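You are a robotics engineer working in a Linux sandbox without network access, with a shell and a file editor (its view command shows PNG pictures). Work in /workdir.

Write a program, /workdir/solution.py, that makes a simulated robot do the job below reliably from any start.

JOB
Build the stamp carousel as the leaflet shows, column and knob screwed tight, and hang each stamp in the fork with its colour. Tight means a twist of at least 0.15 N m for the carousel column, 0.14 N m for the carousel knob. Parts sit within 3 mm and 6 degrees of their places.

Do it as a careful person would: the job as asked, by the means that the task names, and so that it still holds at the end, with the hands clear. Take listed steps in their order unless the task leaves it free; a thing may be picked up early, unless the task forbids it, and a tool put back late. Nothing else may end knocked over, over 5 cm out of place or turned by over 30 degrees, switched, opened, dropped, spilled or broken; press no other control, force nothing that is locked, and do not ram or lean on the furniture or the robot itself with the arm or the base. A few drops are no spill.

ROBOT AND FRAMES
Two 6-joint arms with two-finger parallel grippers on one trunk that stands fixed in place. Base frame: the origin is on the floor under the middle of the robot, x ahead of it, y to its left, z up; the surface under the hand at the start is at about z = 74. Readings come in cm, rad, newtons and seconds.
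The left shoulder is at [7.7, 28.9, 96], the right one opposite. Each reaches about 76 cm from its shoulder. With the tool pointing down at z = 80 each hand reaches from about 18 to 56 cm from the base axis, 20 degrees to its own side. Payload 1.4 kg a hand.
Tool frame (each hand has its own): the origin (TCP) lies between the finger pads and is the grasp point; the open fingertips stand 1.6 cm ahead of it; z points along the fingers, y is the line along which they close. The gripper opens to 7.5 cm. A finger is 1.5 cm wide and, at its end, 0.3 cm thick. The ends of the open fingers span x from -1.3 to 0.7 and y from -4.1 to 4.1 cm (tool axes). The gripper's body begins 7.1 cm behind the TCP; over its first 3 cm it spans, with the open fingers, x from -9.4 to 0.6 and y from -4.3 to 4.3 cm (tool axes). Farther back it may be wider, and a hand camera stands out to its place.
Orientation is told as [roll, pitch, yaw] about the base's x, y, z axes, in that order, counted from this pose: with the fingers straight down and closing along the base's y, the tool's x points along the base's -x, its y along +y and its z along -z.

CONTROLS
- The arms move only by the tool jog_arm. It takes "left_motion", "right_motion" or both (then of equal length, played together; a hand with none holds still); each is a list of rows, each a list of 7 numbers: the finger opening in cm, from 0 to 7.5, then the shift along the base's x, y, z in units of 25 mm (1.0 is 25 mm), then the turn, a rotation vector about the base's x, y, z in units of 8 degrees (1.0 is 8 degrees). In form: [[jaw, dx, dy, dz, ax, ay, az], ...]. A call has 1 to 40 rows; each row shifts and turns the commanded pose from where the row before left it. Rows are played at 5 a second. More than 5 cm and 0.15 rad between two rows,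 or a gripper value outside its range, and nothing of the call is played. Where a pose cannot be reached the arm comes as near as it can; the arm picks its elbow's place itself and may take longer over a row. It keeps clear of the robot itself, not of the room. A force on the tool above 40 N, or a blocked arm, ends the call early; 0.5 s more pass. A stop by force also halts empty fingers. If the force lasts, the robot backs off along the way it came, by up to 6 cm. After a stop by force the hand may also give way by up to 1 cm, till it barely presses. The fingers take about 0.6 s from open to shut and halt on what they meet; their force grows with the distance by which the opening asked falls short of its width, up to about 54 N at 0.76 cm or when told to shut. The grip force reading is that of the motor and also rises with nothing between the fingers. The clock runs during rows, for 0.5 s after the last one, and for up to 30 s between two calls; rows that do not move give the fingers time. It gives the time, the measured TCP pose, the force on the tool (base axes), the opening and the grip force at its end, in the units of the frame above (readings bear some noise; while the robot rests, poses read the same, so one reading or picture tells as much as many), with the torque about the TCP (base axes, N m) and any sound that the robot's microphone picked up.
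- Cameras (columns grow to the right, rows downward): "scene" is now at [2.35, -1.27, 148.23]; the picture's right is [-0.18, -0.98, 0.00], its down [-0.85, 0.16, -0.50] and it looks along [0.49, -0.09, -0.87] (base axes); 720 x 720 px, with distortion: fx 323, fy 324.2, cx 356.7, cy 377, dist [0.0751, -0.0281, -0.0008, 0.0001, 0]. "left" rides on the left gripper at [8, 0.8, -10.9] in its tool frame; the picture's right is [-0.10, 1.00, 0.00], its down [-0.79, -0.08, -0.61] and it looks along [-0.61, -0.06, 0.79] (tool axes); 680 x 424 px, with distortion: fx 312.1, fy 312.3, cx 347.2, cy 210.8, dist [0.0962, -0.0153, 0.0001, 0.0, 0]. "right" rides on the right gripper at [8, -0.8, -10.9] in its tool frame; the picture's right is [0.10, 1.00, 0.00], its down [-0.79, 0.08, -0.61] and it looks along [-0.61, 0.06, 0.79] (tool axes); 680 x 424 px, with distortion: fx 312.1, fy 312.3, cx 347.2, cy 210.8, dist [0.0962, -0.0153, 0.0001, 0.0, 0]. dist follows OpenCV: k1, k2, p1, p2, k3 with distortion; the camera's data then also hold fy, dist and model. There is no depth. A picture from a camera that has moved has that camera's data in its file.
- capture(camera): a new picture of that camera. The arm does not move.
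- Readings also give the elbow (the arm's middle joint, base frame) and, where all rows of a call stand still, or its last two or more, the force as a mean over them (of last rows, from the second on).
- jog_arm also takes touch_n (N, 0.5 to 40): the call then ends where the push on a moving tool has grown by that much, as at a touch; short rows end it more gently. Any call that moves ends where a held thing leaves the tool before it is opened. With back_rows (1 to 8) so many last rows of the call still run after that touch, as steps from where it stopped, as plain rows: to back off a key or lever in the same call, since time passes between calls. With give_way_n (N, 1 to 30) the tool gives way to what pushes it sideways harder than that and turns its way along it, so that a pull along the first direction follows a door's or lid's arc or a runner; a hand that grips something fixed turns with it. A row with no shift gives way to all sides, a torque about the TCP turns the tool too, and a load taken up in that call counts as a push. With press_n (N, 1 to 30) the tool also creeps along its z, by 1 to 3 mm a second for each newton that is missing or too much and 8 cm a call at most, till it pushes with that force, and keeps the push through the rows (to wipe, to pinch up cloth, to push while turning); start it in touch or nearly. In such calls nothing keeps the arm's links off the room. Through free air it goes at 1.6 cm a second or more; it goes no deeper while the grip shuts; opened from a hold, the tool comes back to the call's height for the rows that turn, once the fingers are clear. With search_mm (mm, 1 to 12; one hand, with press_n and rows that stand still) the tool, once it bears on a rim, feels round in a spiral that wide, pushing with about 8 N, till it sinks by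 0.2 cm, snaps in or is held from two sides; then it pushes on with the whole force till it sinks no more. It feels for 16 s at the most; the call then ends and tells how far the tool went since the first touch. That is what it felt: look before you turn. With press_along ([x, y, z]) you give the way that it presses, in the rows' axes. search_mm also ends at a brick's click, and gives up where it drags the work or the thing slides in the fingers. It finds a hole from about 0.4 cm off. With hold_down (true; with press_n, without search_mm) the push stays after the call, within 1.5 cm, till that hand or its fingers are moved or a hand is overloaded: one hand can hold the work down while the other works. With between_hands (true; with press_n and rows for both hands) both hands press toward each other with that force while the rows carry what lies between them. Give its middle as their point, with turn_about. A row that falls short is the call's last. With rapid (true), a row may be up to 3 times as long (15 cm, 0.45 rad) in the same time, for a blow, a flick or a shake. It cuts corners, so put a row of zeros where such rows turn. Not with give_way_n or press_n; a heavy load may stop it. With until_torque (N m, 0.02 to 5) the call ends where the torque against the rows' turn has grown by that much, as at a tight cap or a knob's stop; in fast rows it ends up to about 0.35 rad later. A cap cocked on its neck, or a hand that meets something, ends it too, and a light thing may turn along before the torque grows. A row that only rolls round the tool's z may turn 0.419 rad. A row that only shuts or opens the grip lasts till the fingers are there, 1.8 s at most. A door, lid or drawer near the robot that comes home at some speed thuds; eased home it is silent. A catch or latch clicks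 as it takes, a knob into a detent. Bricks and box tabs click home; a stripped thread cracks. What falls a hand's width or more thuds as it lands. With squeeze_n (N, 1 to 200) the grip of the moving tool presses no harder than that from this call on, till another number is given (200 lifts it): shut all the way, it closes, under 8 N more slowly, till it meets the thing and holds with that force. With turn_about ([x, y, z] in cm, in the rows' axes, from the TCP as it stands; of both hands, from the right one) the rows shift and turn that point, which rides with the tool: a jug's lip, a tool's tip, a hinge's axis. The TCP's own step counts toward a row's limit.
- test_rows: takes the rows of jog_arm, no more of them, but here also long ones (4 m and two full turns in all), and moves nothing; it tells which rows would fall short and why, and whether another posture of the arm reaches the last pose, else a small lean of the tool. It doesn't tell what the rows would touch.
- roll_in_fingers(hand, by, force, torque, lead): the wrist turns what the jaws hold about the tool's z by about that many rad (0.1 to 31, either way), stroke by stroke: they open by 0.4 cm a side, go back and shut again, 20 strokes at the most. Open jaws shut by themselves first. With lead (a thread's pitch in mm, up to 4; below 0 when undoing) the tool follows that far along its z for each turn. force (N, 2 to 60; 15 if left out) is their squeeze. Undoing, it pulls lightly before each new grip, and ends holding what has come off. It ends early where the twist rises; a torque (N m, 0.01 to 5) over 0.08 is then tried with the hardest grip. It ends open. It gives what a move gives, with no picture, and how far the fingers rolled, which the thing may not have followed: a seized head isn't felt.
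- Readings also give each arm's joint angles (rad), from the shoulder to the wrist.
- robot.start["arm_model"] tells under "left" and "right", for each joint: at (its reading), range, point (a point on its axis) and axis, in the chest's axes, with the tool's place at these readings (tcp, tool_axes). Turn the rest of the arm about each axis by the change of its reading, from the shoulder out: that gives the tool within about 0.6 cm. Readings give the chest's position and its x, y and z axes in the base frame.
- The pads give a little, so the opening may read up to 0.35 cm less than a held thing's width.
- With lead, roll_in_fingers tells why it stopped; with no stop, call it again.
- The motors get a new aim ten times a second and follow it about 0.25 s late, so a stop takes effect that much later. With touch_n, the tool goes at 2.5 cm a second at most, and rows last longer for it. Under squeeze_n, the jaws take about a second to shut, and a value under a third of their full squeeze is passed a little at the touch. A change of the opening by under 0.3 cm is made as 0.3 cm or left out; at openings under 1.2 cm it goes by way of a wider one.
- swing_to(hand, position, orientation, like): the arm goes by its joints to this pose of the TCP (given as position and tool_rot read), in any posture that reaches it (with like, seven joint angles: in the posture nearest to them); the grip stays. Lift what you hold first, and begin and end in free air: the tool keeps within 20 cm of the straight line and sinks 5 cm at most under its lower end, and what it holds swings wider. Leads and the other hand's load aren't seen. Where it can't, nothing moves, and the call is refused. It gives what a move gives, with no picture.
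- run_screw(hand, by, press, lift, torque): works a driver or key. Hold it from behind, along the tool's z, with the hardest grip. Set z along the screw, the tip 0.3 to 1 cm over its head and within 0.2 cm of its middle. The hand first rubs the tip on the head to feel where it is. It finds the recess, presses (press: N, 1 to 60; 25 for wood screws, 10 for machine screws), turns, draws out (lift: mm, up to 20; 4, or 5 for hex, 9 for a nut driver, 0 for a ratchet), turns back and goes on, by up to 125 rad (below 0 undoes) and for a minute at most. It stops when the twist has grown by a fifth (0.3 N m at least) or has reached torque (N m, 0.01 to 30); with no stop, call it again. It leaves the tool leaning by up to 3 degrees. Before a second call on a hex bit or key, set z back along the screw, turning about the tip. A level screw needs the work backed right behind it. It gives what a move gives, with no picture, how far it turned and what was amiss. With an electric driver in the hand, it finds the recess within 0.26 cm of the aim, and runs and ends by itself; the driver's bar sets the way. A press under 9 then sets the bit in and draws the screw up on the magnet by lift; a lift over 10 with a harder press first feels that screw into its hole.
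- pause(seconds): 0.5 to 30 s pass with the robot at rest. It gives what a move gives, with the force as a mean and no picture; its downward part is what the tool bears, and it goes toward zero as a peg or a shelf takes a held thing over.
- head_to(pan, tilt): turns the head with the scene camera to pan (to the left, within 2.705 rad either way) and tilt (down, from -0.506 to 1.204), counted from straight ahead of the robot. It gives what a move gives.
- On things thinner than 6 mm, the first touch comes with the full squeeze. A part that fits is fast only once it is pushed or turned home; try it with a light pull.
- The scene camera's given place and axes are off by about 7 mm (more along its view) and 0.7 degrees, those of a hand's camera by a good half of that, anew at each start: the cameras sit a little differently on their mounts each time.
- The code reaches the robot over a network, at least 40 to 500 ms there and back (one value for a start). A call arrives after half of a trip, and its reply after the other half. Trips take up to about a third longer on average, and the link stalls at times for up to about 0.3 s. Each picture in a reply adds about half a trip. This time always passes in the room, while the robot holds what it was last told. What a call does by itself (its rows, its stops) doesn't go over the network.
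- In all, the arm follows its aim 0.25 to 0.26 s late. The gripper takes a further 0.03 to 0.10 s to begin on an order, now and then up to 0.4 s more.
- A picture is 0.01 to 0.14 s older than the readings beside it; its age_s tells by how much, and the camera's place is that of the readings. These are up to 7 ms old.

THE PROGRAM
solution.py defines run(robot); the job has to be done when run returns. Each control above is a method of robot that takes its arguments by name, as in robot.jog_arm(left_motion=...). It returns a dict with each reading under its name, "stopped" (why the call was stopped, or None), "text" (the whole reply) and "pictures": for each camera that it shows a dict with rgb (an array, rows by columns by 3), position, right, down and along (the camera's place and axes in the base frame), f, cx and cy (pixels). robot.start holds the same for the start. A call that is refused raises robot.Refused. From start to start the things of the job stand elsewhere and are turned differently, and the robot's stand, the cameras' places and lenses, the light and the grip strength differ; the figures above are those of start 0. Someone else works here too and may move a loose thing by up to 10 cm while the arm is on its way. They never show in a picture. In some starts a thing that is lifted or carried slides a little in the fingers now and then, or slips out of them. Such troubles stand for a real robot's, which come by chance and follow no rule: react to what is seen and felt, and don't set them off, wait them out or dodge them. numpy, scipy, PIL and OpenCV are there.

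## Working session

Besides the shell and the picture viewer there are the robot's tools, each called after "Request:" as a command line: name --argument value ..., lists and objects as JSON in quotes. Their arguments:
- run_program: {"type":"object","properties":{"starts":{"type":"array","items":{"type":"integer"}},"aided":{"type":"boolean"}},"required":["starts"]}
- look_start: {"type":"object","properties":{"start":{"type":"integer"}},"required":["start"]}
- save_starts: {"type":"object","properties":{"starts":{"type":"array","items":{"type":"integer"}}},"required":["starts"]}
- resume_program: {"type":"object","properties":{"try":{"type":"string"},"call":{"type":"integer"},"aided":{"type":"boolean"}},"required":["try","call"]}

Start 0 reads:
time_s: 0.0
left_position: [32.33, 9.4, 96.17]
left_tool_rot: [0.007, -0.011, -0.007]
left_ft_force: [-0.5, 1.0, -0.3]
left_wrist_torque: [0.0, -0.01, 0.0]
left_finger_gap: 7.5
left_grip_force: 0.1
left_joint angles: [0.597, 0.375, 0.0, 1.449, 1.312, 1.583, 0.59]
left_elbow: [15.7, 23.39, 120.59]
right_position: [23.96, -48.87, 102.27]
right_tool_rot: [-0.005, 0.004, -0.014]
right_ft_force: [0.0, -0.1, 0.8]
right_wrist_torque: [0.01, -0.02, -0.01]
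right_finger_gap: 7.5
right_grip_force: 0.0
right_joint angles: [-0.698, 0.091, 0.0, 1.56, 1.491, 1.578, -0.684]
right_elbow: [9.41, -32.81, 122.29]
chest position: [-0.01, 0.01, 96.01]
chest axes: [[1.0, 0.0, 0.0], [0.0, 1.0, 0.0], [0.0, 0.0, 1.0]]
head pan, tilt: [-0.18, 1.049]
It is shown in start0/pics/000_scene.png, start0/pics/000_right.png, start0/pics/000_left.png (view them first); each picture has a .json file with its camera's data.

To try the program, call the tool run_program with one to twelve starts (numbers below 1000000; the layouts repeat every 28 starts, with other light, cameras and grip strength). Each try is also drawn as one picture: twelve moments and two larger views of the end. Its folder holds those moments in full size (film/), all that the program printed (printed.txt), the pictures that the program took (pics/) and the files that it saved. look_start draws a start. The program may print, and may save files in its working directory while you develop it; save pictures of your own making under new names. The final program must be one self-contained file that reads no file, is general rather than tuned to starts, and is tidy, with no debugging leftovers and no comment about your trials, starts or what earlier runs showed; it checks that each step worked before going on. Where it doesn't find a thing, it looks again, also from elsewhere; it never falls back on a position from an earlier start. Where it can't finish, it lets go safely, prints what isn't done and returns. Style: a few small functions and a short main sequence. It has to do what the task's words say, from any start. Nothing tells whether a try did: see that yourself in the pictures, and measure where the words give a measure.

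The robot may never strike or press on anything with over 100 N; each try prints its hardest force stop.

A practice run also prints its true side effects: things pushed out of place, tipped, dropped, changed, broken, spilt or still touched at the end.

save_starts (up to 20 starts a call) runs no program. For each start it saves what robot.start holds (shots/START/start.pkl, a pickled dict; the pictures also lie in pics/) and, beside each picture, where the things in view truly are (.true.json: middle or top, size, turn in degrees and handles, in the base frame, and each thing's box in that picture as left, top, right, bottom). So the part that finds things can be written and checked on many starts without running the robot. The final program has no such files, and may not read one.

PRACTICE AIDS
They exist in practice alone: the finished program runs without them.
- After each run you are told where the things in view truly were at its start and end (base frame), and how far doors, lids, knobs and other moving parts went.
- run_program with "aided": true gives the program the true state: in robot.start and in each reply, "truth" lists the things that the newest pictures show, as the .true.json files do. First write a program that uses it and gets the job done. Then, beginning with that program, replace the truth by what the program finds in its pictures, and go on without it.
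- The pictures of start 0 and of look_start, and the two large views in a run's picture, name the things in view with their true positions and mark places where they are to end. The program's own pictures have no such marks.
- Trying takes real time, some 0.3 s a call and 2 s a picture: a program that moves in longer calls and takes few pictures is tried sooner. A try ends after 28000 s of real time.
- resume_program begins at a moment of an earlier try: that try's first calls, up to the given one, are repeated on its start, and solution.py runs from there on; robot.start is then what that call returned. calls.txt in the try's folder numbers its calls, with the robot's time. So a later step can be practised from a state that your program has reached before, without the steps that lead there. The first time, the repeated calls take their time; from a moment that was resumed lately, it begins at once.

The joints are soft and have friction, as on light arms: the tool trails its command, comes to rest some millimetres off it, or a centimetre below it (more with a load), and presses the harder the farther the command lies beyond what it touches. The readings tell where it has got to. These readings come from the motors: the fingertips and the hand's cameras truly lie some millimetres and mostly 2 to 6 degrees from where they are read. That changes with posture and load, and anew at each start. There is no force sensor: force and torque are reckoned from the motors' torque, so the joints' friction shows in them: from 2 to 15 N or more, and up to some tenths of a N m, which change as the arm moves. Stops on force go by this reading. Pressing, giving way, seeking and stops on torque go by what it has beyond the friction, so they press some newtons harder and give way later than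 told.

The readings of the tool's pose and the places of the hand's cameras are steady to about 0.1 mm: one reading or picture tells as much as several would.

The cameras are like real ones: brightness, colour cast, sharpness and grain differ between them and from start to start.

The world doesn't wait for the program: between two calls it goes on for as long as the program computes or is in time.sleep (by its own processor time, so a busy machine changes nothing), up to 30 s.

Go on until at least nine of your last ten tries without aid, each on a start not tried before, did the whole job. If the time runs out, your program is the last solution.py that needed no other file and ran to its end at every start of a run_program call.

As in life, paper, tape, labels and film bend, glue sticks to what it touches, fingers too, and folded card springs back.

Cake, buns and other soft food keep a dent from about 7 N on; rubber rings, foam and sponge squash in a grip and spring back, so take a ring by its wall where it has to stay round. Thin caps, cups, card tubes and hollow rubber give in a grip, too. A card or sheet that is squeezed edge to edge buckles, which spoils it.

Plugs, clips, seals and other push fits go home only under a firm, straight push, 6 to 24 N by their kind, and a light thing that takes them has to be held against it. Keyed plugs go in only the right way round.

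```bash
cd /workdir; ls -laR . | head -50; cat start0/pics/*.json; nproc; free -g; python3 -c "import cv2, numpy, scipy; print(cv2.__version__, numpy.__version__, scipy.__version__)"; pip list 2>/dev/null
```

```text
.:
total 16
drwxr-xr-x  4 agent agent 4096 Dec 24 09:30 .
drwxr-xr-x 22 root  root  4096 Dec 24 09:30 ..
drwxr-xr-x  2 agent agent 4096 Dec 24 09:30 pics
drwxr-xr-x  3 agent agent 4096 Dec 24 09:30 start0

./pics:
total 8
drwxr-xr-x 2 agent agent 4096 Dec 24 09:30 .
drwxr-xr-x 4 agent agent 4096 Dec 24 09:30 ..

./start0:
total 12
drwxr-xr-x 3 agent agent 4096 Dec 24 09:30 .
drwxr-xr-x 4 agent agent 4096 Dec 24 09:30 ..
drwxr-xr-x 2 agent agent 4096 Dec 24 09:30 pics

./start0/pics:
total 1496
drwxr-xr-x 2 agent agent   4096 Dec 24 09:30 .
drwxr-xr-x 3 agent agent   4096 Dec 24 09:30 ..
-rw-r--r-- 1 agent agent    270 Jan  1  1970 000_left.json
-rw-r--r-- 1 agent agent 361971 Jan  1  1970 000_left.png
-rw-r--r-- 1 agent agent    273 Jan  1  1970 000_right.json
-rw-r--r-- 1 agent agent 438641 Jan  1  1970 000_right.png
-rw-r--r-- 1 agent agent    275 Jan  1  1970 000_scene.json
-rw-r--r-- 1 agent agent 704373 Jan  1  1970 000_scene.png
{"position": [24.22, 10.09, 107.04], "right": [0.1032, 0.9947, 0.0068], "down": [0.7796, -0.0852, 0.6205], "along": [0.6178, -0.0587, -0.7842], "f": 312.1, "cx": 347.2, "cy": 210.8, "fy": 312.3, "dist": [0.0962, -0.0153, 0.0001, 0.0, 0], "model": "radial", "age_s": 0.1}{"position": [16.01, -49.45, 113.18], "right": [-0.0845, 0.9964, -0.0048], "down": [0.7904, 0.0699, 0.6086], "along": [0.6067, 0.0476, -0.7935], "f": 312.1, "cx": 347.2, "cy": 210.8, "fy": 312.3, "dist": [0.0962, -0.0153, 0.0001, 0.0, 0], "model": "radial", "age_s": 0.101}{"position": [2.35, -1.27, 148.23], "right": [-0.1794, -0.9838, 0.0], "down": [-0.8528, 0.1555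, -0.4986], "along": [0.4905, -0.0894, -0.8669], "f": 323.0, "cx": 356.7, "cy": 377.0, "fy": 324.2, "dist": [0.0751, -0.0281, -0.0008, 0.0001, 0], "model": "radial", "age_s": 0.078}2
               total        used        free      shared  buff/cache   available
Mem:               3           0           3           0           0           3
Swap:              0           0           0
4.12.0 2.3.5 1.16.1
```

View /workdir/start0/pics/000_scene.png

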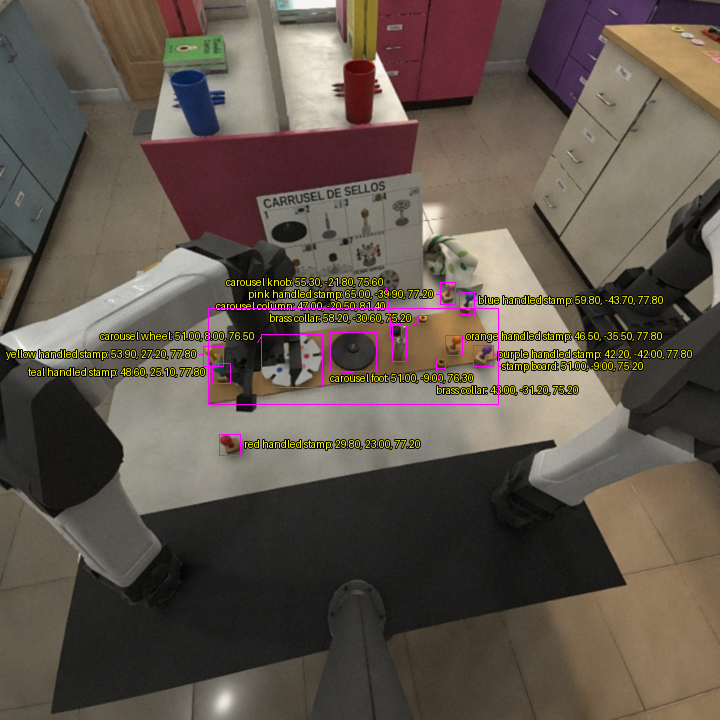

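View /workdir/start0/pics/000_right.png

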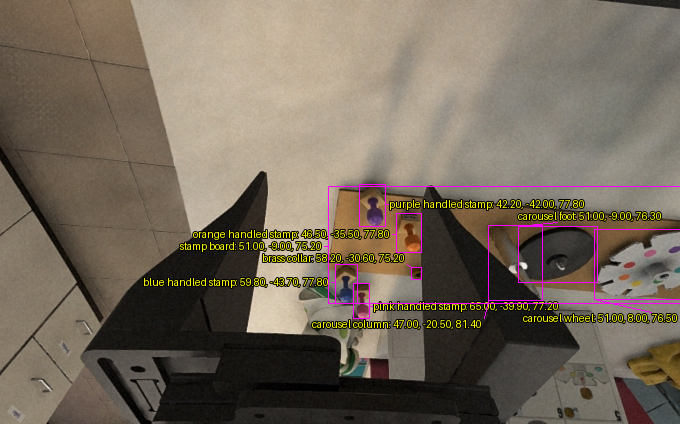

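View /workdir/start0/pics/000_left.png

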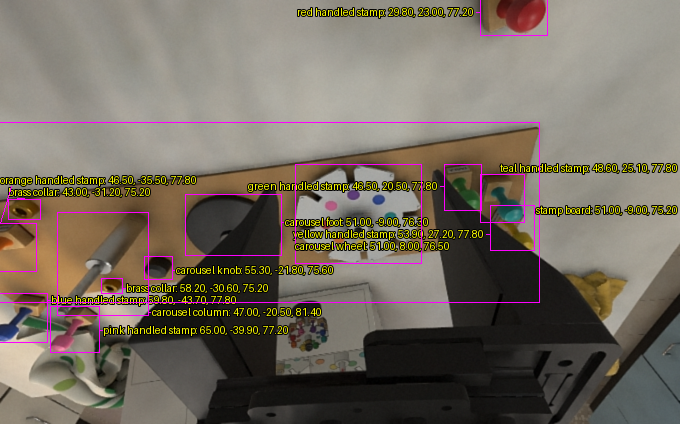

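Request:
save_starts --starts '[0,1,2,3,4,5,6,7,8,9,10,11,12,13]'

```text
shots/0: start.pkl, pics/000_scene.true.json, pics/000_right.true.json, pics/000_left.true.json
shots/1: start.pkl, pics/000_scene.true.json, pics/000_right.true.json, pics/000_left.true.json
shots/2: start.pkl, pics/000_scene.true.json, pics/000_right.true.json, pics/000_left.true.json
shots/3: start.pkl, pics/000_scene.true.json, pics/000_right.true.json, pics/000_left.true.json
shots/4: start.pkl, pics/000_scene.true.json, pics/000_right.true.json, pics/000_left.true.json
shots/5: start.pkl, pics/000_scene.true.json, pics/000_right.true.json, pics/000_left.true.json
shots/6: start.pkl, pics/000_scene.true.json, pics/000_right.true.json, pics/000_left.true.json
shots/7: start.pkl, pics/000_scene.true.json, pics/000_right.true.json, pics/000_left.true.json
shots/8: start.pkl, pics/000_scene.true.json, pics/000_right.true.json, pics/000_left.true.json
shots/9: start.pkl, pics/000_scene.true.json, pics/000_right.true.json, pics/000_left.true.json
shots/10: start.pkl, pics/000_scene.true.json, pics/000_right.true.json, pics/000_left.true.json
shots/11: start.pkl, pics/000_scene.true.json, pics/000_right.true.json, pics/000_left.true.json
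shots/12: start.pkl, pics/000_scene.true.json, pics/000_right.true.json, pics/000_left.true.json
shots/13: start.pkl, pics/000_scene.true.json, pics/000_right.true.json, pics/000_left.true.json
```

```bash
cd /workdir; ls -R shots/0; cat shots/0/pics/000_scene.true.json; python3 -c "
import pickle
d=pickle.load(open('shots/0/start.pkl','rb'))
for k,v in d.items():
    if k=='pictures':
        for c,p in v.items(): print(c,{a:(b if a!='rgb' else b.shape) for a,b in p.items()})
    else: print(k,':',v)
"
```

```text
shots/0:
pics
start.pkl

shots/0/pics:
000_left.json
000_left.png
000_left.true.json
000_right.json
000_right.png
000_right.true.json
000_scene.json
000_scene.png
000_scene.true.json
{"time_s": 0.0, "things": [{"name": "carousel foot", "centre": [51.0, -9.0, 76.3], "size": [12.4, 12.4, 3.4], "yaw": -90.0, "tilt": 0, "foot_top_z": [74.6, 78.0], "box": [330, 332, 376, 371]}, {"name": "brass collar", "centre": [58.2, -30.6, 75.2], "size": [2.2, 2.2, 1.2], "yaw": 89.0, "tilt": 0, "foot_top_z": [74.6, 75.8], "box": [418, 315, 427, 323]}, {"name": "brass collar", "centre": [43.0, -31.2, 75.2], "size": [2.2, 2.2, 1.2], "yaw": -101.0, "tilt": 0, "foot_top_z": [74.6, 75.8], "box": [436, 359, 445, 368]}, {"name": "red handled stamp", "centre": [29.8, 23.0, 77.2], "size": [2.8, 2.8, 6.4], "yaw": 101.0, "tilt": 0, "foot_top_z": [74.0, 80.4], "box": [219, 434, 240, 455]}, {"name": "orange handled stamp", "centre": [46.5, -35.5, 77.8], "size": [2.8, 2.8, 6.4], "yaw": -90.0, "tilt": 0, "foot_top_z": [74.6, 81.0], "box": [445, 335, 462, 355]}, {"name": "yellow handled stamp", "centre": [53.9, 27.2, 77.8], "size": [2.8, 2.8, 6.4], "yaw": -16.0, "tilt": 0, "foot_top_z": [74.6, 81.0], "box": [203, 346, 223, 366]}, {"name": "green handled stamp", "centre": [46.5, 20.5, 77.8], "size":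 [2.8, 2.8, 6.4], "yaw": -90.0, "tilt": 0, "foot_top_z": [74.6, 81.0]}, {"name": "teal handled stamp", "centre": [48.6, 25.1, 77.8], "size": [2.8, 2.8, 6.4], "yaw": -5.0, "tilt": 0, "foot_top_z": [74.6, 81.0], "box": [212, 363, 230, 383]}, {"name": "blue handled stamp", "centre": [59.8, -43.7, 77.8], "size": [2.8, 2.8, 6.4], "yaw": 57.0, "tilt": 0, "foot_top_z": [74.6, 81.0], "box": [459, 292, 474, 314]}, {"name": "purple handled stamp", "centre": [42.2, -42.0, 77.8], "size": [2.8, 2.8, 6.4], "yaw": 134.0, "tilt": 0, "foot_top_z": [74.6, 81.0], "box": [473, 345, 493, 366]}, {"name": "pink handled stamp", "centre": [65.0, -39.9, 77.2], "size": [2.8, 2.8, 6.4], "yaw": 7.0, "tilt": 0, "foot_top_z": [74.0, 80.4], "box": [440, 282, 455, 304]}, {"name": "carousel wheel", "centre": [51.0, 8.0, 76.5], "size": [16.6, 16.6, 2.2], "yaw": -90.0, "tilt": 0, "foot_top_z": [75.4, 77.6], "box": [261, 334, 322, 387]}, {"name": "carousel column", "centre": [47.0, -20.5, 81.4], "size": [2.5, 2.5, 13.6], "yaw": -90.0, "tilt": 0, "foot_top_z": [74.6, 88.2], "box": [392, 325, 406, 361]}, {"name": "carousel knob", "centre": [55.3, -21.8, 75.6], "size": [3.0, 3.0, 2.1], "yaw": 11.0, "tilt": 0, "foot_top_z": [74.6, 76.7], "box": [390, 324, 401, 337]}, {"name": "stamp board", "centre": [51.0, -9.0, 75.2], "size": [76.0, 18.0, 2.4], "yaw": -90.0, "tilt": 0, "foot_top_z": [74.0, 76.4], "box": [208, 308, 498, 404]}]}stopped : None
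text : time_s: 0.0
left_position: [32.33, 9.4, 96.17]
left_tool_rot: [0.007, -0.011, -0.007]
left_ft_force: [-0.5, 1.0, -0.3]
left_wrist_torque: [0.0, -0.01, 0.0]
left_finger_gap: 7.5
left_grip_force: 0.1
left_joint angles: [0.597, 0.375, 0.0, 1.449, 1.312, 1.583, 0.59]
left_elbow: [15.7, 23.39, 120.59]
right_position: [23.96, -48.87, 102.27]
right_tool_rot: [-0.005, 0.004, -0.014]
right_ft_force: [0.0, -0.1, 0.8]
right_wrist_torque: [0.01, -0.02, -0.01]
right_finger_gap: 7.5
right_grip_force: 0.0
right_joint angles: [-0.698, 0.091, 0.0, 1.56, 1.491, 1.578, -0.684]
right_elbow: [9.41, -32.81, 122.29]
chest position: [-0.01, 0.01, 96.01]
chest axes: [[1.0, 0.0, 0.0], [0.0, 1.0, 0.0], [0.0, 0.0, 1.0]]
head pan, tilt: [-0.18, 1.049]
time_s : 0.0
left_position : [32.33, 9.4, 96.17]
left_tool_rot : [0.007, -0.011, -0.007]
left_ft_force : [-0.5, 1.0, -0.3]
left_wrist_torque : [0.0, -0.01, 0.0]
left_finger_gap : 7.5
left_grip_force : 0.1
left_joint angles : [0.597, 0.375, 0.0, 1.449, 1.312, 1.583, 0.59]
left_elbow : [15.7, 23.39, 120.59]
right_position : [23.96, -48.87, 102.27]
right_tool_rot : [-0.005, 0.004, -0.014]
right_ft_force : [0.0, -0.1, 0.8]
right_wrist_torque : [0.01, -0.02, -0.01]
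right_finger_gap : 7.5
right_grip_force : 0.0
right_joint angles : [-0.698, 0.091, 0.0, 1.56, 1.491, 1.578, -0.684]
right_elbow : [9.41, -32.81, 122.29]
chest position : [-0.01, 0.01, 96.01]
chest axes : [[1.0, 0.0, 0.0], [0.0, 1.0, 0.0], [0.0, 0.0, 1.0]]
head pan, tilt : [-0.18, 1.049]
scene {'position': array([  2.35,  -1.27, 148.23]), 'right': array([-0.1794, -0.9838,  0.    ]), 'down': array([-0.8528,  0.1555, -0.4986]), 'along': array([ 0.4905, -0.0894, -0.8669]), 'f': 323.0, 'cx': 356.7, 'cy': 377.0, 'fy': 324.2, 'dist': array([ 0.0751, -0.0281, -0.0008,  0.0001,  0.    ]), 'model': 'radial', 'age_s': 0.078, 'rgb': (720, 720, 3)}
right {'position': array([ 16.01, -49.45, 113.18]), 'right': array([-0.0845,  0.9964, -0.0048]), 'down': array([0.7904, 0.0699, 0.6086]), 'along': array([ 0.6067,  0.0476, -0.7935]), 'f': 312.1, 'cx': 347.2, 'cy': 210.8, 'fy': 312.3, 'dist': array([ 0.0962, -0.0153,  0.0001,  0.    ,  0.    ]), 'model': 'radial', 'age_s': 0.101, 'rgb': (424, 680, 3)}
left {'position': array([ 24.22,  10.09, 107.04]), 'right': array([0.1032, 0.9947, 0.0068]), 'down': array([ 0.7796, -0.0852,  0.6205]), 'along': array([ 0.6178, -0.0587, -0.7842]), 'f': 312.1, 'cx': 347.2, 'cy': 210.8, 'fy': 312.3, 'dist': array([ 0.0962, -0.0153,  0.0001,  0.    ,  0.    ]), 'model': 'radial', 'age_s': 0.1, 'rgb': (424, 680, 3)}
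arm_model : {'left': {'at': [0.59655, 0.37507, 0.0, 1.44827, 1.31284, 1.58249, 0.5894], 'range': [[-2.58309, 3.01942], [-1.53589, 2.05949], [0.0, 0.0], [0.03491, 3.05433], [-1.53589, 1.53589], [0.03491, 3.10669], [-2.05949, 2.05949]], 'point': [[6.0, 30.0, -4.09], [7.65, 28.87, 0.0], [7.65, 28.87, 0.0], [15.65, 23.44, 24.57], [36.52, 9.27, 24.25], [39.82, 7.03, 16.87], [36.59, 9.27, 13.32]], 'axis': [[0.0, 0.0, -1.0], [0.5618, 0.8273, 0.0], [0.0, 0.0, 0.0], [0.5618, 0.8273, 0.0], [0.5618, 0.8273, 0.0], [0.8272, -0.5618, 0.0053], [-0.011, -0.0067, 0.9999]], 'slides': [False, False, False, False, False, False, False], 'tcp': [32.33, 9.39, 0.18], 'tool_axes': [[-0.9999, 0.0072, -0.0109], [0.0072, 1.0, 0.0068], [0.011, 0.0067, -0.9999]]}, 'right': {'at': [-0.69866, 0.09128, 0.0, 1.56085, 1.48999, 1.5769, -0.68417], 'range': [[-2.58309, 3.01942], [-1.53589, 2.05949], [0.0, 0.0], [0.03491, 3.05433], [-1.53589, 1.53589], [0.03491, 3.10669], [-2.05949, 2.05949]], 'point': [[6.0, -30.0, -4.09], [7.53, -31.28, 0.0], [7.53, -31.28, 0.0], [9.37, -32.83, 26.29], [28.44, -48.85, 30.28], [31.46, -51.39, 22.88], [28.42, -48.87, 19.35]], 'axis': [[0.0, 0.0, 1.0], [0.6432, 0.7657, 0.0], [0.0, 0.0, 0.0], [0.6432, 0.7657, 0.0], [0.6432, 0.7657, 0.0], [-0.7657, 0.6432, 0.0005], [-0.0044, -0.0044, -1.0]], 'slides': [False, False, False, False, False, False, False], 'tcp': [23.97, -48.86, 6.27], 'tool_axes': [[-0.9999, 0.0145, 0.0043], [0.0145, 0.9999, -0.0045], [-0.0044, -0.0044, -1.0]]}}
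```

Request:
save_starts --starts '[14,15,16,17,18,19,20,21,22,23,24,25,26,27]'

```text
shots/14: start.pkl, pics/000_scene.true.json, pics/000_right.true.json, pics/000_left.true.json
shots/15: start.pkl, pics/000_scene.true.json, pics/000_right.true.json, pics/000_left.true.json
shots/16: start.pkl, pics/000_scene.true.json, pics/000_right.true.json, pics/000_left.true.json
shots/17: start.pkl, pics/000_scene.true.json, pics/000_right.true.json, pics/000_left.true.json
shots/18: start.pkl, pics/000_scene.true.json, pics/000_right.true.json, pics/000_left.true.json
shots/19: start.pkl, pics/000_scene.true.json, pics/000_right.true.json, pics/000_left.true.json
shots/20: start.pkl, pics/000_scene.true.json, pics/000_right.true.json, pics/000_left.true.json
shots/21: start.pkl, pics/000_scene.true.json, pics/000_right.true.json, pics/000_left.true.json
shots/22: start.pkl, pics/000_scene.true.json, pics/000_right.true.json, pics/000_left.true.json
shots/23: start.pkl, pics/000_scene.true.json, pics/000_right.true.json, pics/000_left.true.json
shots/24: start.pkl, pics/000_scene.true.json, pics/000_right.true.json, pics/000_left.true.json
shots/25: start.pkl, pics/000_scene.true.json, pics/000_right.true.json, pics/000_left.true.json
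shots/26: start.pkl, pics/000_scene.true.json, pics/000_right.true.json, pics/000_left.true.json
shots/27: start.pkl, pics/000_scene.true.json, pics/000_right.true.json, pics/000_left.true.json
```

```bash
cd /workdir; mkdir -p dev view; cat > dev/tab.py <<'E'
import json,pickle
for s in range(28):
    T={}
    cols=[]
    for c in ['scene','left','right']:
        for t in json.load(open(f'shots/{s}/pics/000_{c}.true.json'))['things']:
            T[(t['name'],tuple(t['centre']))]=t
    d=pickle.load(open(f'shots/{s}/start.pkl','rb'))
    print('==',s,d['left_position'],d['right_position'],d['chest position'],d['head pan, tilt'])
    print('; '.join(f"{t['name'].replace(' handled stamp','').replace('carousel ','')} {t['centre']} {t['yaw']:.0f}" + (f" {t['size']}" if 'handled' not in t['name'] and s<6 else '') for t in T.values()))
E
python3 dev/tab.py
python3 -c "
from PIL import Image
for k in range(0,28,6):
    ims=[Image.open(f'shots/{s}/pics/000_scene.png').crop((100,120,640,540)) for s in range(k,min(28,k+6))]
    W=Image.new('RGB',(540*3,420*2))
    for i,im in enumerate(ims): W.paste(im,(540*(i%3),420*(i//3)))
    W.save(f'view/m{k}.png')
"
```

```text
== 0 [32.33, 9.4, 96.17] [23.96, -48.87, 102.27] [-0.01, 0.01, 96.01] [-0.18, 1.049]
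foot [51.0, -9.0, 76.3] -90 [12.4, 12.4, 3.4]; brass collar [58.2, -30.6, 75.2] 89 [2.2, 2.2, 1.2]; brass collar [43.0, -31.2, 75.2] -101 [2.2, 2.2, 1.2]; red [29.8, 23.0, 77.2] 101; orange [46.5, -35.5, 77.8] -90; yellow [53.9, 27.2, 77.8] -16; green [46.5, 20.5, 77.8] -90; teal [48.6, 25.1, 77.8] -5; blue [59.8, -43.7, 77.8] 57; purple [42.2, -42.0, 77.8] 134; pink [65.0, -39.9, 77.2] 7; wheel [51.0, 8.0, 76.5] -90 [16.6, 16.6, 2.2]; column [47.0, -20.5, 81.4] -90 [2.5, 2.5, 13.6]; knob [55.3, -21.8, 75.6] 11 [3.0, 3.0, 2.1]; stamp board [51.0, -9.0, 75.2] -90 [76.0, 18.0, 2.4]
== 1 [29.67, 15.24, 101.9] [28.5, -42.8, 95.84] [-0.01, 0.01, 96.01] [0.026, 0.965]
foot [51.0, 6.0, 76.3] -90 [12.4, 12.4, 3.4]; brass collar [51.9, -38.2, 74.6] -42 [2.2, 2.2, 1.2]; brass collar [46.1, -13.6, 75.2] -163 [2.2, 2.2, 1.2]; red [32.8, 29.0, 77.2] -80; orange [42.8, -20.2, 77.8] -169; yellow [32.7, 17.7, 77.2] 12; green [34.0, 35.5, 77.2] 9; teal [54.4, 46.1, 77.4] 118; blue [65.6, -26.6, 75.3] 40; purple [46.5, -27.0, 77.8] -90; pink [57.2, -18.2, 77.8] 12; wheel [51.0, 23.0, 76.5] -90 [16.6, 16.6, 2.2]; column [47.0, -5.5, 81.4] -90 [2.5, 2.5, 13.6]; knob [61.1, -11.8, 75.4] -23 [3.0, 3.0, 2.1]; stamp board [51.0, 6.0, 75.2] -90 [76.0, 18.0, 2.4]
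== 2 [31.78, 9.52, 96.32] [25.09, -47.47, 95.91] [-0.01, -0.02, 96.0] [-0.065, 0.887]
foot [56.0, -4.0, 76.3] -90 [12.4, 12.4, 3.4]; brass collar [65.9, -28.7, 74.9] -112 [2.2, 2.2, 1.2]; brass collar [47.2, -27.6, 75.2] -177 [2.2, 2.2, 1.2]; red [35.2, 13.4, 77.2] 22; orange [47.7, -22.5, 77.8] -98; yellow [58.0, 25.5, 77.8] -90; green [34.5, 30.3, 77.2] -58; teal [58.3, 32.9, 77.8] -176; blue [66.5, -34.7, 77.5] 133; purple [48.2, -38.5, 77.8] -91; pink [64.7, -19.3, 77.8] 81; wheel [56.0, 13.0, 76.5] -90 [16.6, 16.6, 2.2]; column [52.0, -15.5, 81.4] -90 [2.5, 2.5, 13.6]; knob [56.2, -36.2, 75.6] -16 [3.0, 3.0, 2.1]; stamp board [56.0, -4.0, 75.2] -90 [76.0, 18.0, 2.4]
== 3 [34.08, 20.22, 96.13] [27.37, -44.99, 95.86] [0.0, -0.01, 96.01] [0.07, 1.201]
foot [51.0, 1.0, 76.3] -90 [12.4, 12.4, 3.4]; brass collar [54.5, -40.6, 74.6] 147 [2.2, 2.2, 1.2]; brass collar [43.9, -16.2, 75.2] 121 [2.2, 2.2, 1.2]; red [43.8, 35.0, 77.8] 85; orange [42.6, -21.7, 77.8] 170; yellow [50.0, 34.1, 77.8] -19; green [28.8, 19.7, 77.2] 70; teal [54.5, 36.9, 77.8] 5; blue [65.3, -30.9, 75.3] -35; purple [46.4, -27.7, 77.8] 105; pink [56.8, -34.8, 77.8] 88; wheel [51.0, 18.0, 76.5] -90 [16.6, 16.6, 2.2]; column [47.0, -10.5, 81.4] -90 [2.5, 2.5, 13.6]; knob [48.3, -21.3, 75.6] -27 [3.0, 3.0, 2.1]; stamp board [51.0, 1.0, 75.2] -90 [76.0, 18.0, 2.4]
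== 4 [29.54, 15.54, 101.0] [27.63, -44.57, 99.04] [-0.01, 0.03, 95.99] [0.017, 0.888]
foot [51.0, 1.0, 76.3] -90 [12.4, 12.4, 3.4]; brass collar [50.1, -35.6, 75.2] 152 [2.2, 2.2, 1.2]; brass collar [44.2, -20.0, 75.2] 123 [2.2, 2.2, 1.2]; red [46.5, 36.0, 77.8] -90; orange [46.5, -25.5, 77.8] -90; yellow [51.0, 30.6, 77.8] -172; green [36.0, 32.4, 75.3] -28; teal [53.7, 37.2, 77.8] 100; blue [51.6, -22.7, 77.8] -136; purple [42.9, -33.8, 77.8] -89; pink [59.3, -36.2, 77.8] 60; wheel [51.0, 18.0, 76.5] -90 [16.6, 16.6, 2.2]; column [47.0, -10.5, 81.4] -90 [2.5, 2.5, 13.6]; knob [60.8, -8.5, 75.5] 175 [3.0, 3.0, 2.1]; stamp board [51.0, 1.0, 75.2] -90 [76.0, 18.0, 2.4]
== 5 [31.23, 12.35, 96.16] [29.67, -14.95, 101.91] [-0.0, 0.01, 95.99] [-0.061, 1.042]
foot [51.0, 1.0, 76.3] -90 [12.4, 12.4, 3.4]; brass collar [54.2, -22.1, 75.2] 35 [2.2, 2.2, 1.2]; brass collar [43.4, -19.6, 75.2] -83 [2.2, 2.2, 1.2]; red [46.4, 33.5, 77.8] -52; orange [43.5, -23.5, 77.8] 0; yellow [53.0, 30.5, 77.8] -90; green [33.6, 17.9, 77.2] 127; teal [52.6, 37.7, 77.8] -177; blue [56.6, -38.1, 77.6] -40; purple [46.4, -35.4, 77.8] -179; pink [50.9, -41.4, 77.2] -157; wheel [51.0, 18.0, 76.5] -90 [16.6, 16.6, 2.2]; column [47.0, -10.5, 81.4] -90 [2.5, 2.5, 13.6]; knob [60.9, -16.7, 75.4] 149 [3.0, 3.0, 2.1]; stamp board [51.0, 1.0, 75.2] -90 [76.0, 18.0, 2.4]; stamp leaflet [72.1, 9.4, 87.3] -89 [42.0, 19.3, 26.5]
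== 6 [31.53, 23.54, 99.77] [29.7, -40.63, 100.02] [0.0, -0.0, 95.99] [0.19, 0.925]
foot [56.0, 11.0, 76.3] -90; brass collar [55.5, -28.0, 74.9] -48; brass collar [50.8, -8.0, 75.2] -145; red [33.7, 36.1, 77.2] -86; orange [50.2, -13.6, 77.8] 153; yellow [41.4, 24.9, 77.2] -102; green [51.0, 45.1, 77.8] -173; teal [58.0, 46.0, 77.8] -90; blue [59.2, -9.5, 77.8] 71; purple [49.6, -23.2, 77.8] 52; pink [56.2, 1.5, 77.8] 93; wheel [56.0, 28.0, 76.5] -90; column [52.0, -0.5, 81.4] -90; knob [63.4, -14.9, 75.6] 124; stamp board [56.0, 11.0, 75.2] -90
== 7 [31.64, 11.44, 96.13] [25.09, -47.65, 95.86] [0.01, 0.01, 96.01] [-0.038, 1.009]
foot [56.0, -4.0, 76.3] -90; brass collar [64.4, -31.2, 75.2] -171; brass collar [50.1, -20.1, 75.2] 86; red [37.7, 27.5, 77.2] 19; orange [48.3, -31.9, 77.8] 20; yellow [52.0, 31.7, 77.8] -24; green [38.3, 11.3, 77.2] 13; teal [58.0, 31.0, 77.8] -90; blue [64.4, -15.7, 77.8] -167; purple [51.5, -37.0, 77.8] -90; pink [56.4, -17.9, 77.8] -70; wheel [56.0, 13.0, 76.5] -90; column [52.0, -15.5, 81.4] -90; knob [58.6, -42.5, 75.5] -30; stamp board [56.0, -4.0, 75.2] -90
== 8 [33.23, 29.73, 96.05] [29.7, -40.18, 95.77] [-0.01, -0.01, 96.0] [0.161, 1.066]
foot [51.0, 11.0, 76.3] -90; brass collar [59.5, -16.1, 75.2] 54; brass collar [46.4, -5.4, 75.2] -156; red [34.8, 32.5, 77.2] -77; orange [46.2, -12.9, 77.8] -4; yellow [53.0, 40.5, 77.8] -90; green [44.1, 44.5, 77.8] -35; teal [54.5, 48.2, 77.8] -133; blue [61.6, -28.1, 77.4] -22; purple [46.5, -22.0, 77.8] -90; pink [53.0, -24.9, 77.8] -33; wheel [51.0, 28.0, 76.5] -90; column [47.0, -0.5, 81.4] -90; knob [58.0, -8.5, 75.6] -169; stamp board [51.0, 11.0, 75.2] -90
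== 9 [29.08, 16.31, 99.33] [26.91, -45.09, 95.95] [0.0, 0.01, 96.01] [-0.01, 0.883]
foot [51.0, 1.0, 76.3] -90; brass collar [54.0, -22.5, 75.2] -24; brass collar [45.7, -20.2, 75.2] 19; red [37.3, 21.9, 77.2] -45; orange [46.5, -25.5, 77.8] -90; yellow [48.2, 35.5, 77.8] -89; green [43.0, 30.4, 77.8] -54; teal [53.0, 36.0, 77.8] -90; blue [63.4, -22.8, 77.2] 15; purple [43.9, -31.3, 77.8] -46; pink [58.2, -40.9, 77.2] -79; wheel [51.0, 18.0, 76.5] -90; column [47.0, -10.5, 81.4] -90; knob [47.6, -42.0, 75.0] -109; stamp board [51.0, 1.0, 75.2] -90
== 10 [26.81, 46.08, 95.78] [26.11, -46.76, 95.85] [0.0, -0.0, 96.01] [-0.038, 0.991]
foot [56.0, -4.0, 76.3] -90; brass collar [60.2, -46.3, 74.6] -49; brass collar [48.2, -26.2, 75.2] -69; red [41.5, 25.1, 75.3] -65; orange [51.4, -20.8, 77.8] 97; yellow [58.9, 25.3, 77.8] -86; green [51.5, 25.5, 77.8] -90; teal [58.0, 31.0, 77.8] -90; blue [71.1, -17.7, 75.3] -168; purple [51.5, -37.0, 77.8] -90; pink [55.4, -31.8, 77.8] -157; wheel [56.0, 13.0, 76.5] -90; column [52.0, -15.5, 81.4] -90; knob [68.2, -30.6, 75.0] -100
== 11 [31.3, 11.46, 96.16] [34.31, -19.66, 96.18] [-0.0, -0.01, 96.01] [-0.122, 1.073]
foot [51.0, -4.0, 76.3] -90; brass collar [57.0, -21.3, 75.2] -33; brass collar [43.4, -23.6, 75.2] 25; red [28.6, 26.1, 77.2] -33; orange [46.5, -30.5, 77.8] -90; yellow [53.0, 25.5, 77.8] -90; green [29.8, 20.5, 77.2] 39; teal [53.0, 31.0, 77.8] -90; blue [58.6, -13.4, 77.8] 160; purple [46.5, -37.0, 77.8] -90; pink [50.2, -47.0, 77.2] -64; wheel [51.0, 13.0, 76.5] -90; column [47.0, -15.5, 81.4] -90; knob [59.9, -27.1, 75.6] 141; stamp board [51.0, -4.0, 75.2] -90
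== 12 [31.37, 10.74, 96.22] [25.4, -47.26, 95.92] [0.0, -0.0, 96.0] [-0.075, 1.072]
foot [51.0, -4.0, 76.3] -90; brass collar [62.3, -32.9, 74.6] -124; brass collar [46.2, -24.9, 75.2] 75; red [30.0, 12.4, 77.2] 156; orange [46.5, -30.5, 77.8] -90; yellow [53.7, 29.6, 77.8] -165; green [40.0, 32.1, 77.5] 151; teal [48.6, 32.8, 77.8] 125; blue [47.7, -43.4, 77.6] -40; purple [43.2, -35.0, 77.8] -28; pink [63.4, -39.9, 77.2] -40; wheel [51.0, 13.0, 76.5] -90; column [47.0, -15.5, 81.4] -90; knob [57.3, -24.0, 75.6] 87; stamp board [51.0, -4.0, 75.2] -90
== 13 [27.45, 44.73, 101.57] [25.04, -47.45, 95.93] [-0.0, 0.01, 95.99] [-0.033, 0.911]
foot [51.0, -4.0, 76.3] -90; brass collar [56.1, -27.8, 75.2] -160; brass collar [47.0, -22.5, 75.2] -90; red [30.1, 16.8, 77.2] -156; orange [43.0, -30.4, 77.8] 159; yellow [53.0, 25.5, 77.8] -90; green [43.6, 25.3, 77.8] 163; teal [53.4, 33.3, 77.8] 99; blue [58.1, -34.4, 77.8] 42; purple [42.7, -36.8, 77.8] -17; pink [64.2, -39.6, 77.2] -125; wheel [51.0, 13.0, 76.5] -90; column [47.0, -15.5, 81.4] -90; knob [60.7, -20.2, 75.5] 102
== 14 [28.14, 43.91, 95.9] [32.72, -21.95, 96.18] [0.01, 0.0, 95.99] [-0.145, 0.932]
foot [51.0, -4.0, 76.3] -90; brass collar [54.2, -32.9, 75.2] -33; brass collar [44.9, -26.9, 75.2] -142; red [37.7, 13.3, 77.2] -91; orange [45.9, -33.0, 77.8] 153; yellow [53.0, 25.5, 77.8] -90; green [36.4, 20.4, 77.2] 40; teal [53.0, 31.0, 77.8] -90; blue [66.7, -29.1, 75.3] -103; purple [46.1, -47.4, 75.3] -77; pink [58.8, -20.1, 77.8] -160; wheel [51.0, 13.0, 76.5] -90; column [47.0, -15.5, 81.4] -90; knob [61.0, -44.3, 75.0] -146; stamp board [51.0, -4.0, 75.2] -90
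== 15 [29.38, 41.48, 95.97] [31.33, -23.95, 96.08] [0.0, -0.01, 96.0] [-0.159, 1.201]
foot [51.0, -9.0, 76.3] -90; brass collar [57.2, -46.3, 75.2] 38; brass collar [42.5, -32.7, 75.2] -90; red [27.9, 11.2, 77.2] 135; orange [45.6, -28.6, 77.8] 160; yellow [47.9, 26.2, 77.8] 35; green [36.3, 12.3, 77.2] 162; teal [54.1, 26.8, 77.8] 116; blue [56.1, -24.7, 77.8] -32; purple [46.5, -42.0, 77.8] -90; pink [63.1, -48.1, 77.2] -31; wheel [51.0, 8.0, 76.5] -90; column [47.0, -20.5, 81.4] -90; knob [51.2, -51.6, 75.0] -36; stamp board [51.0, -9.0, 75.2] -90; stamp leaflet [74.0, -17.4, 87.3] -83
== 16 [27.12, 45.02, 101.51] [25.24, -47.32, 95.89] [-0.0, 0.0, 95.99] [0.012, 0.897]
foot [56.0, -4.0, 76.3] -90; brass collar [67.3, -35.0, 74.6] -62; brass collar [50.0, -26.2, 75.2] -130; red [41.5, 12.6, 77.2] 97; orange [51.5, -30.5, 77.8] -90; yellow [58.0, 25.5, 77.8] -90; green [40.2, 32.9, 75.3] 4; teal [53.3, 31.7, 77.8] -124; blue [57.7, -18.9, 77.8] 163; purple [51.6, -39.7, 77.8] 179; pink [68.5, -29.1, 77.2] 160; wheel [56.0, 13.0, 76.5] -90; column [52.0, -15.5, 81.4] -90; knob [64.0, -18.1, 75.6] -59
== 17 [31.18, 11.56, 96.21] [25.06, -47.35, 95.95] [-0.01, 0.02, 96.0] [-0.031, 1.028]
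foot [51.0, -9.0, 76.3] -90; brass collar [58.7, -32.2, 75.2] -17; brass collar [43.5, -31.4, 75.2] -5; red [28.7, 20.1, 77.2] -12; orange [45.9, -42.7, 77.8] -130; yellow [53.0, 20.5, 77.8] -90; green [44.8, 27.5, 77.8] -114; teal [54.1, 30.7, 77.5] -135; blue [61.4, -17.1, 77.5] -132; purple [45.4, -26.9, 77.8] 94; pink [51.6, -26.9, 77.8] 73; wheel [51.0, 8.0, 76.5] -90; column [47.0, -20.5, 81.4] -90; knob [59.3, -23.5, 75.6] -95; stamp board [51.0, -9.0, 75.2] -90
== 18 [31.87, 10.28, 96.18] [25.67, -46.85, 100.05] [0.02, 0.01, 96.0] [0.033, 0.841]
foot [56.0, -4.0, 76.3] -90; brass collar [64.3, -26.6, 75.2] -162; brass collar [51.7, -24.7, 75.2] -165; red [38.6, 21.8, 77.2] -178; orange [47.3, -22.0, 77.8] 110; yellow [55.0, 26.5, 77.8] 159; green [43.8, 28.4, 77.2] 157; teal [58.0, 36.1, 77.4] -158; blue [52.6, -30.6, 77.8] -163; purple [51.5, -37.0, 77.8] -90; pink [58.6, -24.4, 77.8] 40; wheel [56.0, 13.0, 76.5] -90; column [52.0, -15.5, 81.4] -90; knob [60.4, -39.2, 75.6] -9; stamp board [56.0, -4.0, 75.2] -90
== 19 [34.98, 26.08, 96.2] [28.5, -43.22, 99.05] [-0.03, -0.0, 96.01] [0.115, 1.121]
foot [56.0, 6.0, 76.3] -90; brass collar [57.2, -35.9, 74.6] 104; brass collar [52.0, -12.5, 75.2] -90; red [39.0, 24.1, 77.2] 157; orange [47.1, -16.2, 77.8] -134; yellow [58.7, 37.4, 77.8] 21; green [41.0, 43.5, 75.3] 168; teal [60.6, 50.8, 75.3] 81; blue [54.4, -20.1, 77.8] 92; purple [47.7, -28.1, 77.8] 145; pink [52.5, -35.7, 77.2] -92; wheel [56.0, 23.0, 76.5] -90; column [52.0, -5.5, 81.4] -90; knob [68.6, -23.6, 75.0] -165; stamp board [56.0, 6.0, 75.2] -90
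== 20 [26.38, 46.71, 100.72] [26.32, -46.11, 96.06] [-0.0, 0.01, 95.99] [-0.044, 0.951]
foot [55.7, -3.0, 76.3] -88; brass collar [62.2, -15.8, 74.6] -157; brass collar [47.0, -22.5, 75.2] -90; red [43.1, 32.9, 77.8] -157; orange [42.5, -27.5, 77.8] 31; yellow [53.0, 25.5, 77.8] -90; green [42.2, 26.7, 77.8] -167; teal [53.5, 30.2, 77.8] 46; blue [51.7, -45.8, 77.2] 102; purple [44.0, -35.6, 77.8] 102; pink [57.9, -48.1, 77.2] 173; wheel [51.0, 13.0, 76.5] -90; column [47.0, -15.5, 81.4] -90; knob [62.1, -31.4, 75.0] -65
== 21 [30.96, 11.9, 96.29] [25.61, -47.3, 99.95] [-0.01, 0.0, 96.0] [-0.033, 1.157]
foot [51.0, -4.0, 76.3] -90; brass collar [54.6, -18.1, 75.2] 166; brass collar [43.2, -29.0, 75.2] -95; red [42.7, 32.9, 77.8] -55; orange [47.0, -33.7, 77.8] 126; yellow [53.0, 25.5, 77.8] -90; green [36.4, 17.5, 77.2] 64; teal [53.0, 31.0, 77.8] -90; blue [55.2, -28.1, 77.8] 89; purple [46.4, -39.8, 77.8] 148; pink [58.9, -23.2, 77.8] 66; wheel [51.0, 13.0, 76.5] -90; column [47.0, -15.5, 81.4] -90; knob [60.2, -42.1, 75.5] 166; stamp board [51.0, -4.0, 75.2] -90
== 22 [34.19, 19.93, 96.17] [30.92, -11.99, 96.26] [0.0, 0.01, 95.99] [0.03, 1.038]
foot [56.0, 1.1, 76.3] -90; brass collar [64.3, -17.8, 75.2] 140; brass collar [51.0, -20.6, 75.2] 164; red [34.2, 22.6, 77.2] 148; orange [47.1, -31.2, 77.8] 108; yellow [52.0, 38.3, 77.8] 98; green [28.8, 29.9, 77.2] 60; teal [56.7, 31.5, 77.8] 24; blue [54.3, -15.3, 77.8] 142; purple [51.5, -31.9, 77.8] -90; pink [54.5, -26.0, 77.8] 4; wheel [56.0, 18.1, 76.5] -90; column [52.0, -10.4, 81.4] -90; knob [64.4, -33.1, 75.6] -111; stamp board [56.0, 1.1, 75.2] -90
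== 23 [30.98, 11.83, 96.21] [24.99, -47.61, 95.98] [0.0, 0.02, 96.01] [-0.099, 0.946]
foot [51.0, -4.0, 76.3] -90; brass collar [59.7, -35.2, 75.2] 30; brass collar [44.4, -23.5, 75.2] -103; red [35.2, 11.2, 77.2] -122; orange [42.7, -30.6, 77.8] -140; green [42.5, 30.5, 77.8] 163; teal [54.8, 29.1, 77.8] 100; blue [50.9, -47.2, 77.2] -4; purple [46.5, -37.0, 77.8] -90; pink [52.1, -31.6, 77.8] 39; wheel [51.0, 13.0, 76.5] -90; column [47.0, -15.5, 81.4] -90; knob [52.6, -16.4, 75.6] -25; stamp board [51.0, -4.0, 75.2] -90
== 24 [31.39, 10.7, 96.18] [25.33, -47.46, 95.92] [-0.01, 0.01, 95.98] [-0.051, 0.902]
foot [51.0, -4.0, 76.3] -90; brass collar [62.6, -39.0, 74.6] 168; brass collar [43.4, -26.3, 75.2] 99; red [43.2, 29.8, 77.8] 129; orange [44.1, -31.2, 77.8] 111; yellow [53.0, 25.5, 77.8] -90; green [31.8, 15.8, 77.2] 82; teal [54.5, 35.5, 77.5] -37; blue [49.0, -26.1, 77.8] -57; purple [46.6, -38.2, 77.8] -145; pink [59.1, -13.8, 77.8] -38; wheel [51.0, 13.0, 76.5] -90; column [47.0, -15.5, 81.4] -90; knob [58.4, -23.7, 75.6] -19; stamp board [51.0, -4.0, 75.2] -90
== 25 [30.56, 13.13, 96.14] [26.57, -46.38, 95.88] [0.0, 0.01, 96.01] [0.002, 0.941]
foot [51.0, -4.0, 76.3] -90; brass collar [55.1, -26.5, 75.2] -87; brass collar [42.4, -22.4, 75.2] -178; red [30.3, 30.4, 77.2] -149; orange [46.5, -30.5, 77.8] -90; yellow [34.8, 10.5, 77.2] -66; green [46.2, 30.8, 77.8] 132; blue [53.9, -46.9, 77.2] -34; purple [46.5, -37.0, 77.8] -90; pink [52.0, -13.4, 77.8] 77; wheel [51.0, 13.0, 76.5] -90; column [47.0, -15.5, 81.4] -90; knob [64.6, -30.9, 75.0] 39; stamp board [51.0, -4.0, 75.2] -90
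== 26 [30.9, 12.25, 96.19] [24.7, -48.2, 95.85] [0.01, -0.01, 96.01] [-0.101, 1.038]
foot [51.0, -4.0, 76.3] -90; brass collar [52.0, -45.4, 74.6] 14; brass collar [47.0, -22.5, 75.2] -90; red [26.2, 20.9, 77.2] -10; orange [43.7, -27.7, 77.8] 166; yellow [48.2, 24.8, 77.8] -141; green [38.7, 14.0, 77.2] -96; teal [53.9, 32.6, 77.8] -7; blue [59.5, -15.6, 77.8] -60; purple [42.2, -36.2, 77.8] -83; pink [66.2, -29.9, 75.3] 79; wheel [51.0, 13.0, 76.5] -90; column [47.0, -15.5, 81.4] -90; knob [61.1, -23.1, 75.4] -94; stamp board [51.0, -4.0, 75.2] -90
== 27 [32.32, 9.04, 96.15] [30.21, -54.65, 96.11] [0.01, -0.01, 96.01] [0.003, 1.157]
foot [51.0, -9.0, 76.3] -90; brass collar [55.8, -24.0, 75.2] 15; brass collar [44.2, -32.4, 75.2] 53; red [46.5, 26.0, 77.8] -90; orange [46.5, -39.4, 77.8] 24; yellow [52.4, 24.6, 77.8] -72; green [35.7, 13.4, 77.2] 170; teal [54.0, 31.2, 77.4] -21; blue [61.6, -27.9, 77.2] -95; purple [42.6, -27.1, 77.8] -60; pink [53.9, -52.2, 75.3] -145; wheel [51.0, 8.0, 76.5] -90; column [47.0, -20.5, 81.4] -90; knob [58.0, -19.2, 75.6] -37; stamp board [51.0, -9.0, 75.2] -90
```

View /workdir/view/m0.png

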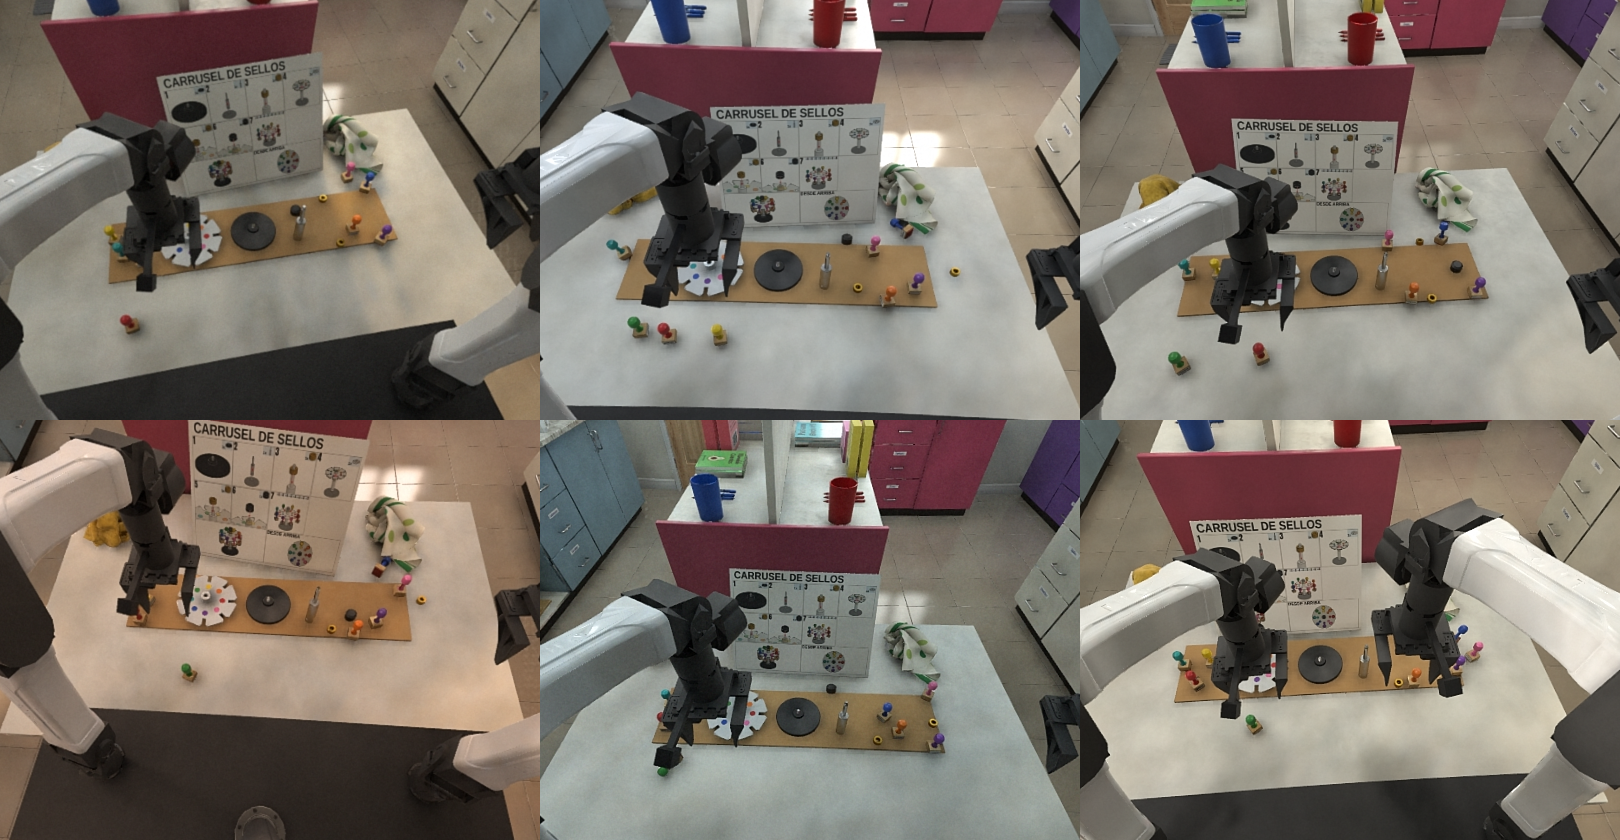

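```bash
cd /workdir; cat > dev/base.py <<'E'
import numpy as np, cv2, pickle
from scipy.spatial.transform import Rotation as Rot
R0=np.diag([-1.,1,-1])
def rot(rpy): return Rot.from_euler('xyz',rpy).as_matrix()@R0
def pose(r,h): return np.array(r[h+'_position']),rot(r[h+'_tool_rot'])
def rows(p0,Ra,p1,Rb,jaw,step=4.0,turn=0.14):
    d=np.array(p1)-p0; w=Rot.from_matrix(Rb@Ra.T).as_rotvec()
    n=int(max(1,np.ceil(np.linalg.norm(d)/step),np.ceil(np.linalg.norm(w)/turn)))
    return [[jaw,*(d/n/2.5),*(np.degrees(w)/n/8)] for _ in range(n)]
class B:
    def __init__(s,robot): s.robot=robot; s.r=robot.start
    def go(s,h,p,rpy,jaw=7.5,**k):
        p0,Ra=pose(s.r,h)
        rr=rows(p0,Ra,p,rot(np.radians(rpy)),jaw)
        s.r=s.robot.jog_arm(**{h+'_motion':[[float(x) for x in r] for r in rr]},**k)
        print('go',h,p,rpy,'->',s.r[h+'_position'],np.degrees(s.r[h+'_tool_rot']).round(1),s.r[h+'_ft_force'],s.r['stopped'],list(s.r['pictures']))
        return s.r
E
cat dev/base.py > solution.py; cat >> solution.py <<'E'
def run(robot):
    b=B(robot)
    print([a for a in dir(robot) if not a.startswith('_')])
    r=b.go('left',[35,25,98],[0,0,0]); print(r['text']); print(r.keys())
    r=b.go('left',[35,25,98],[0,0,0])
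    r=b.go('left',[35,25,98],[0,0,0])
    r=robot.jog_arm(left_motion=[[7.5,0,0,0,0,0,0]]); print(r['left_position'])
    r=robot.jog_arm(left_motion=[[7.5,0,0,0,0,0,0]]); print(r['left_position'])
    r=robot.capture(camera='scene'); print(r['text']); print(r.get('truth'))
    b.go('right',[45,-25,105],[0,-20,0])
    for y in (-24,-12,0):
        b.go('right',[62,y,98],[0,-35,0]); robot.capture(camera='right')
        b.go('right',[60,y,93],[0,-20,0]); robot.capture(camera='right')
    r=robot.test_rows(right_motion=[[7.5,0,10,0,0,0,0]]); print(r['text'])
E
```

```text
(no output)
```

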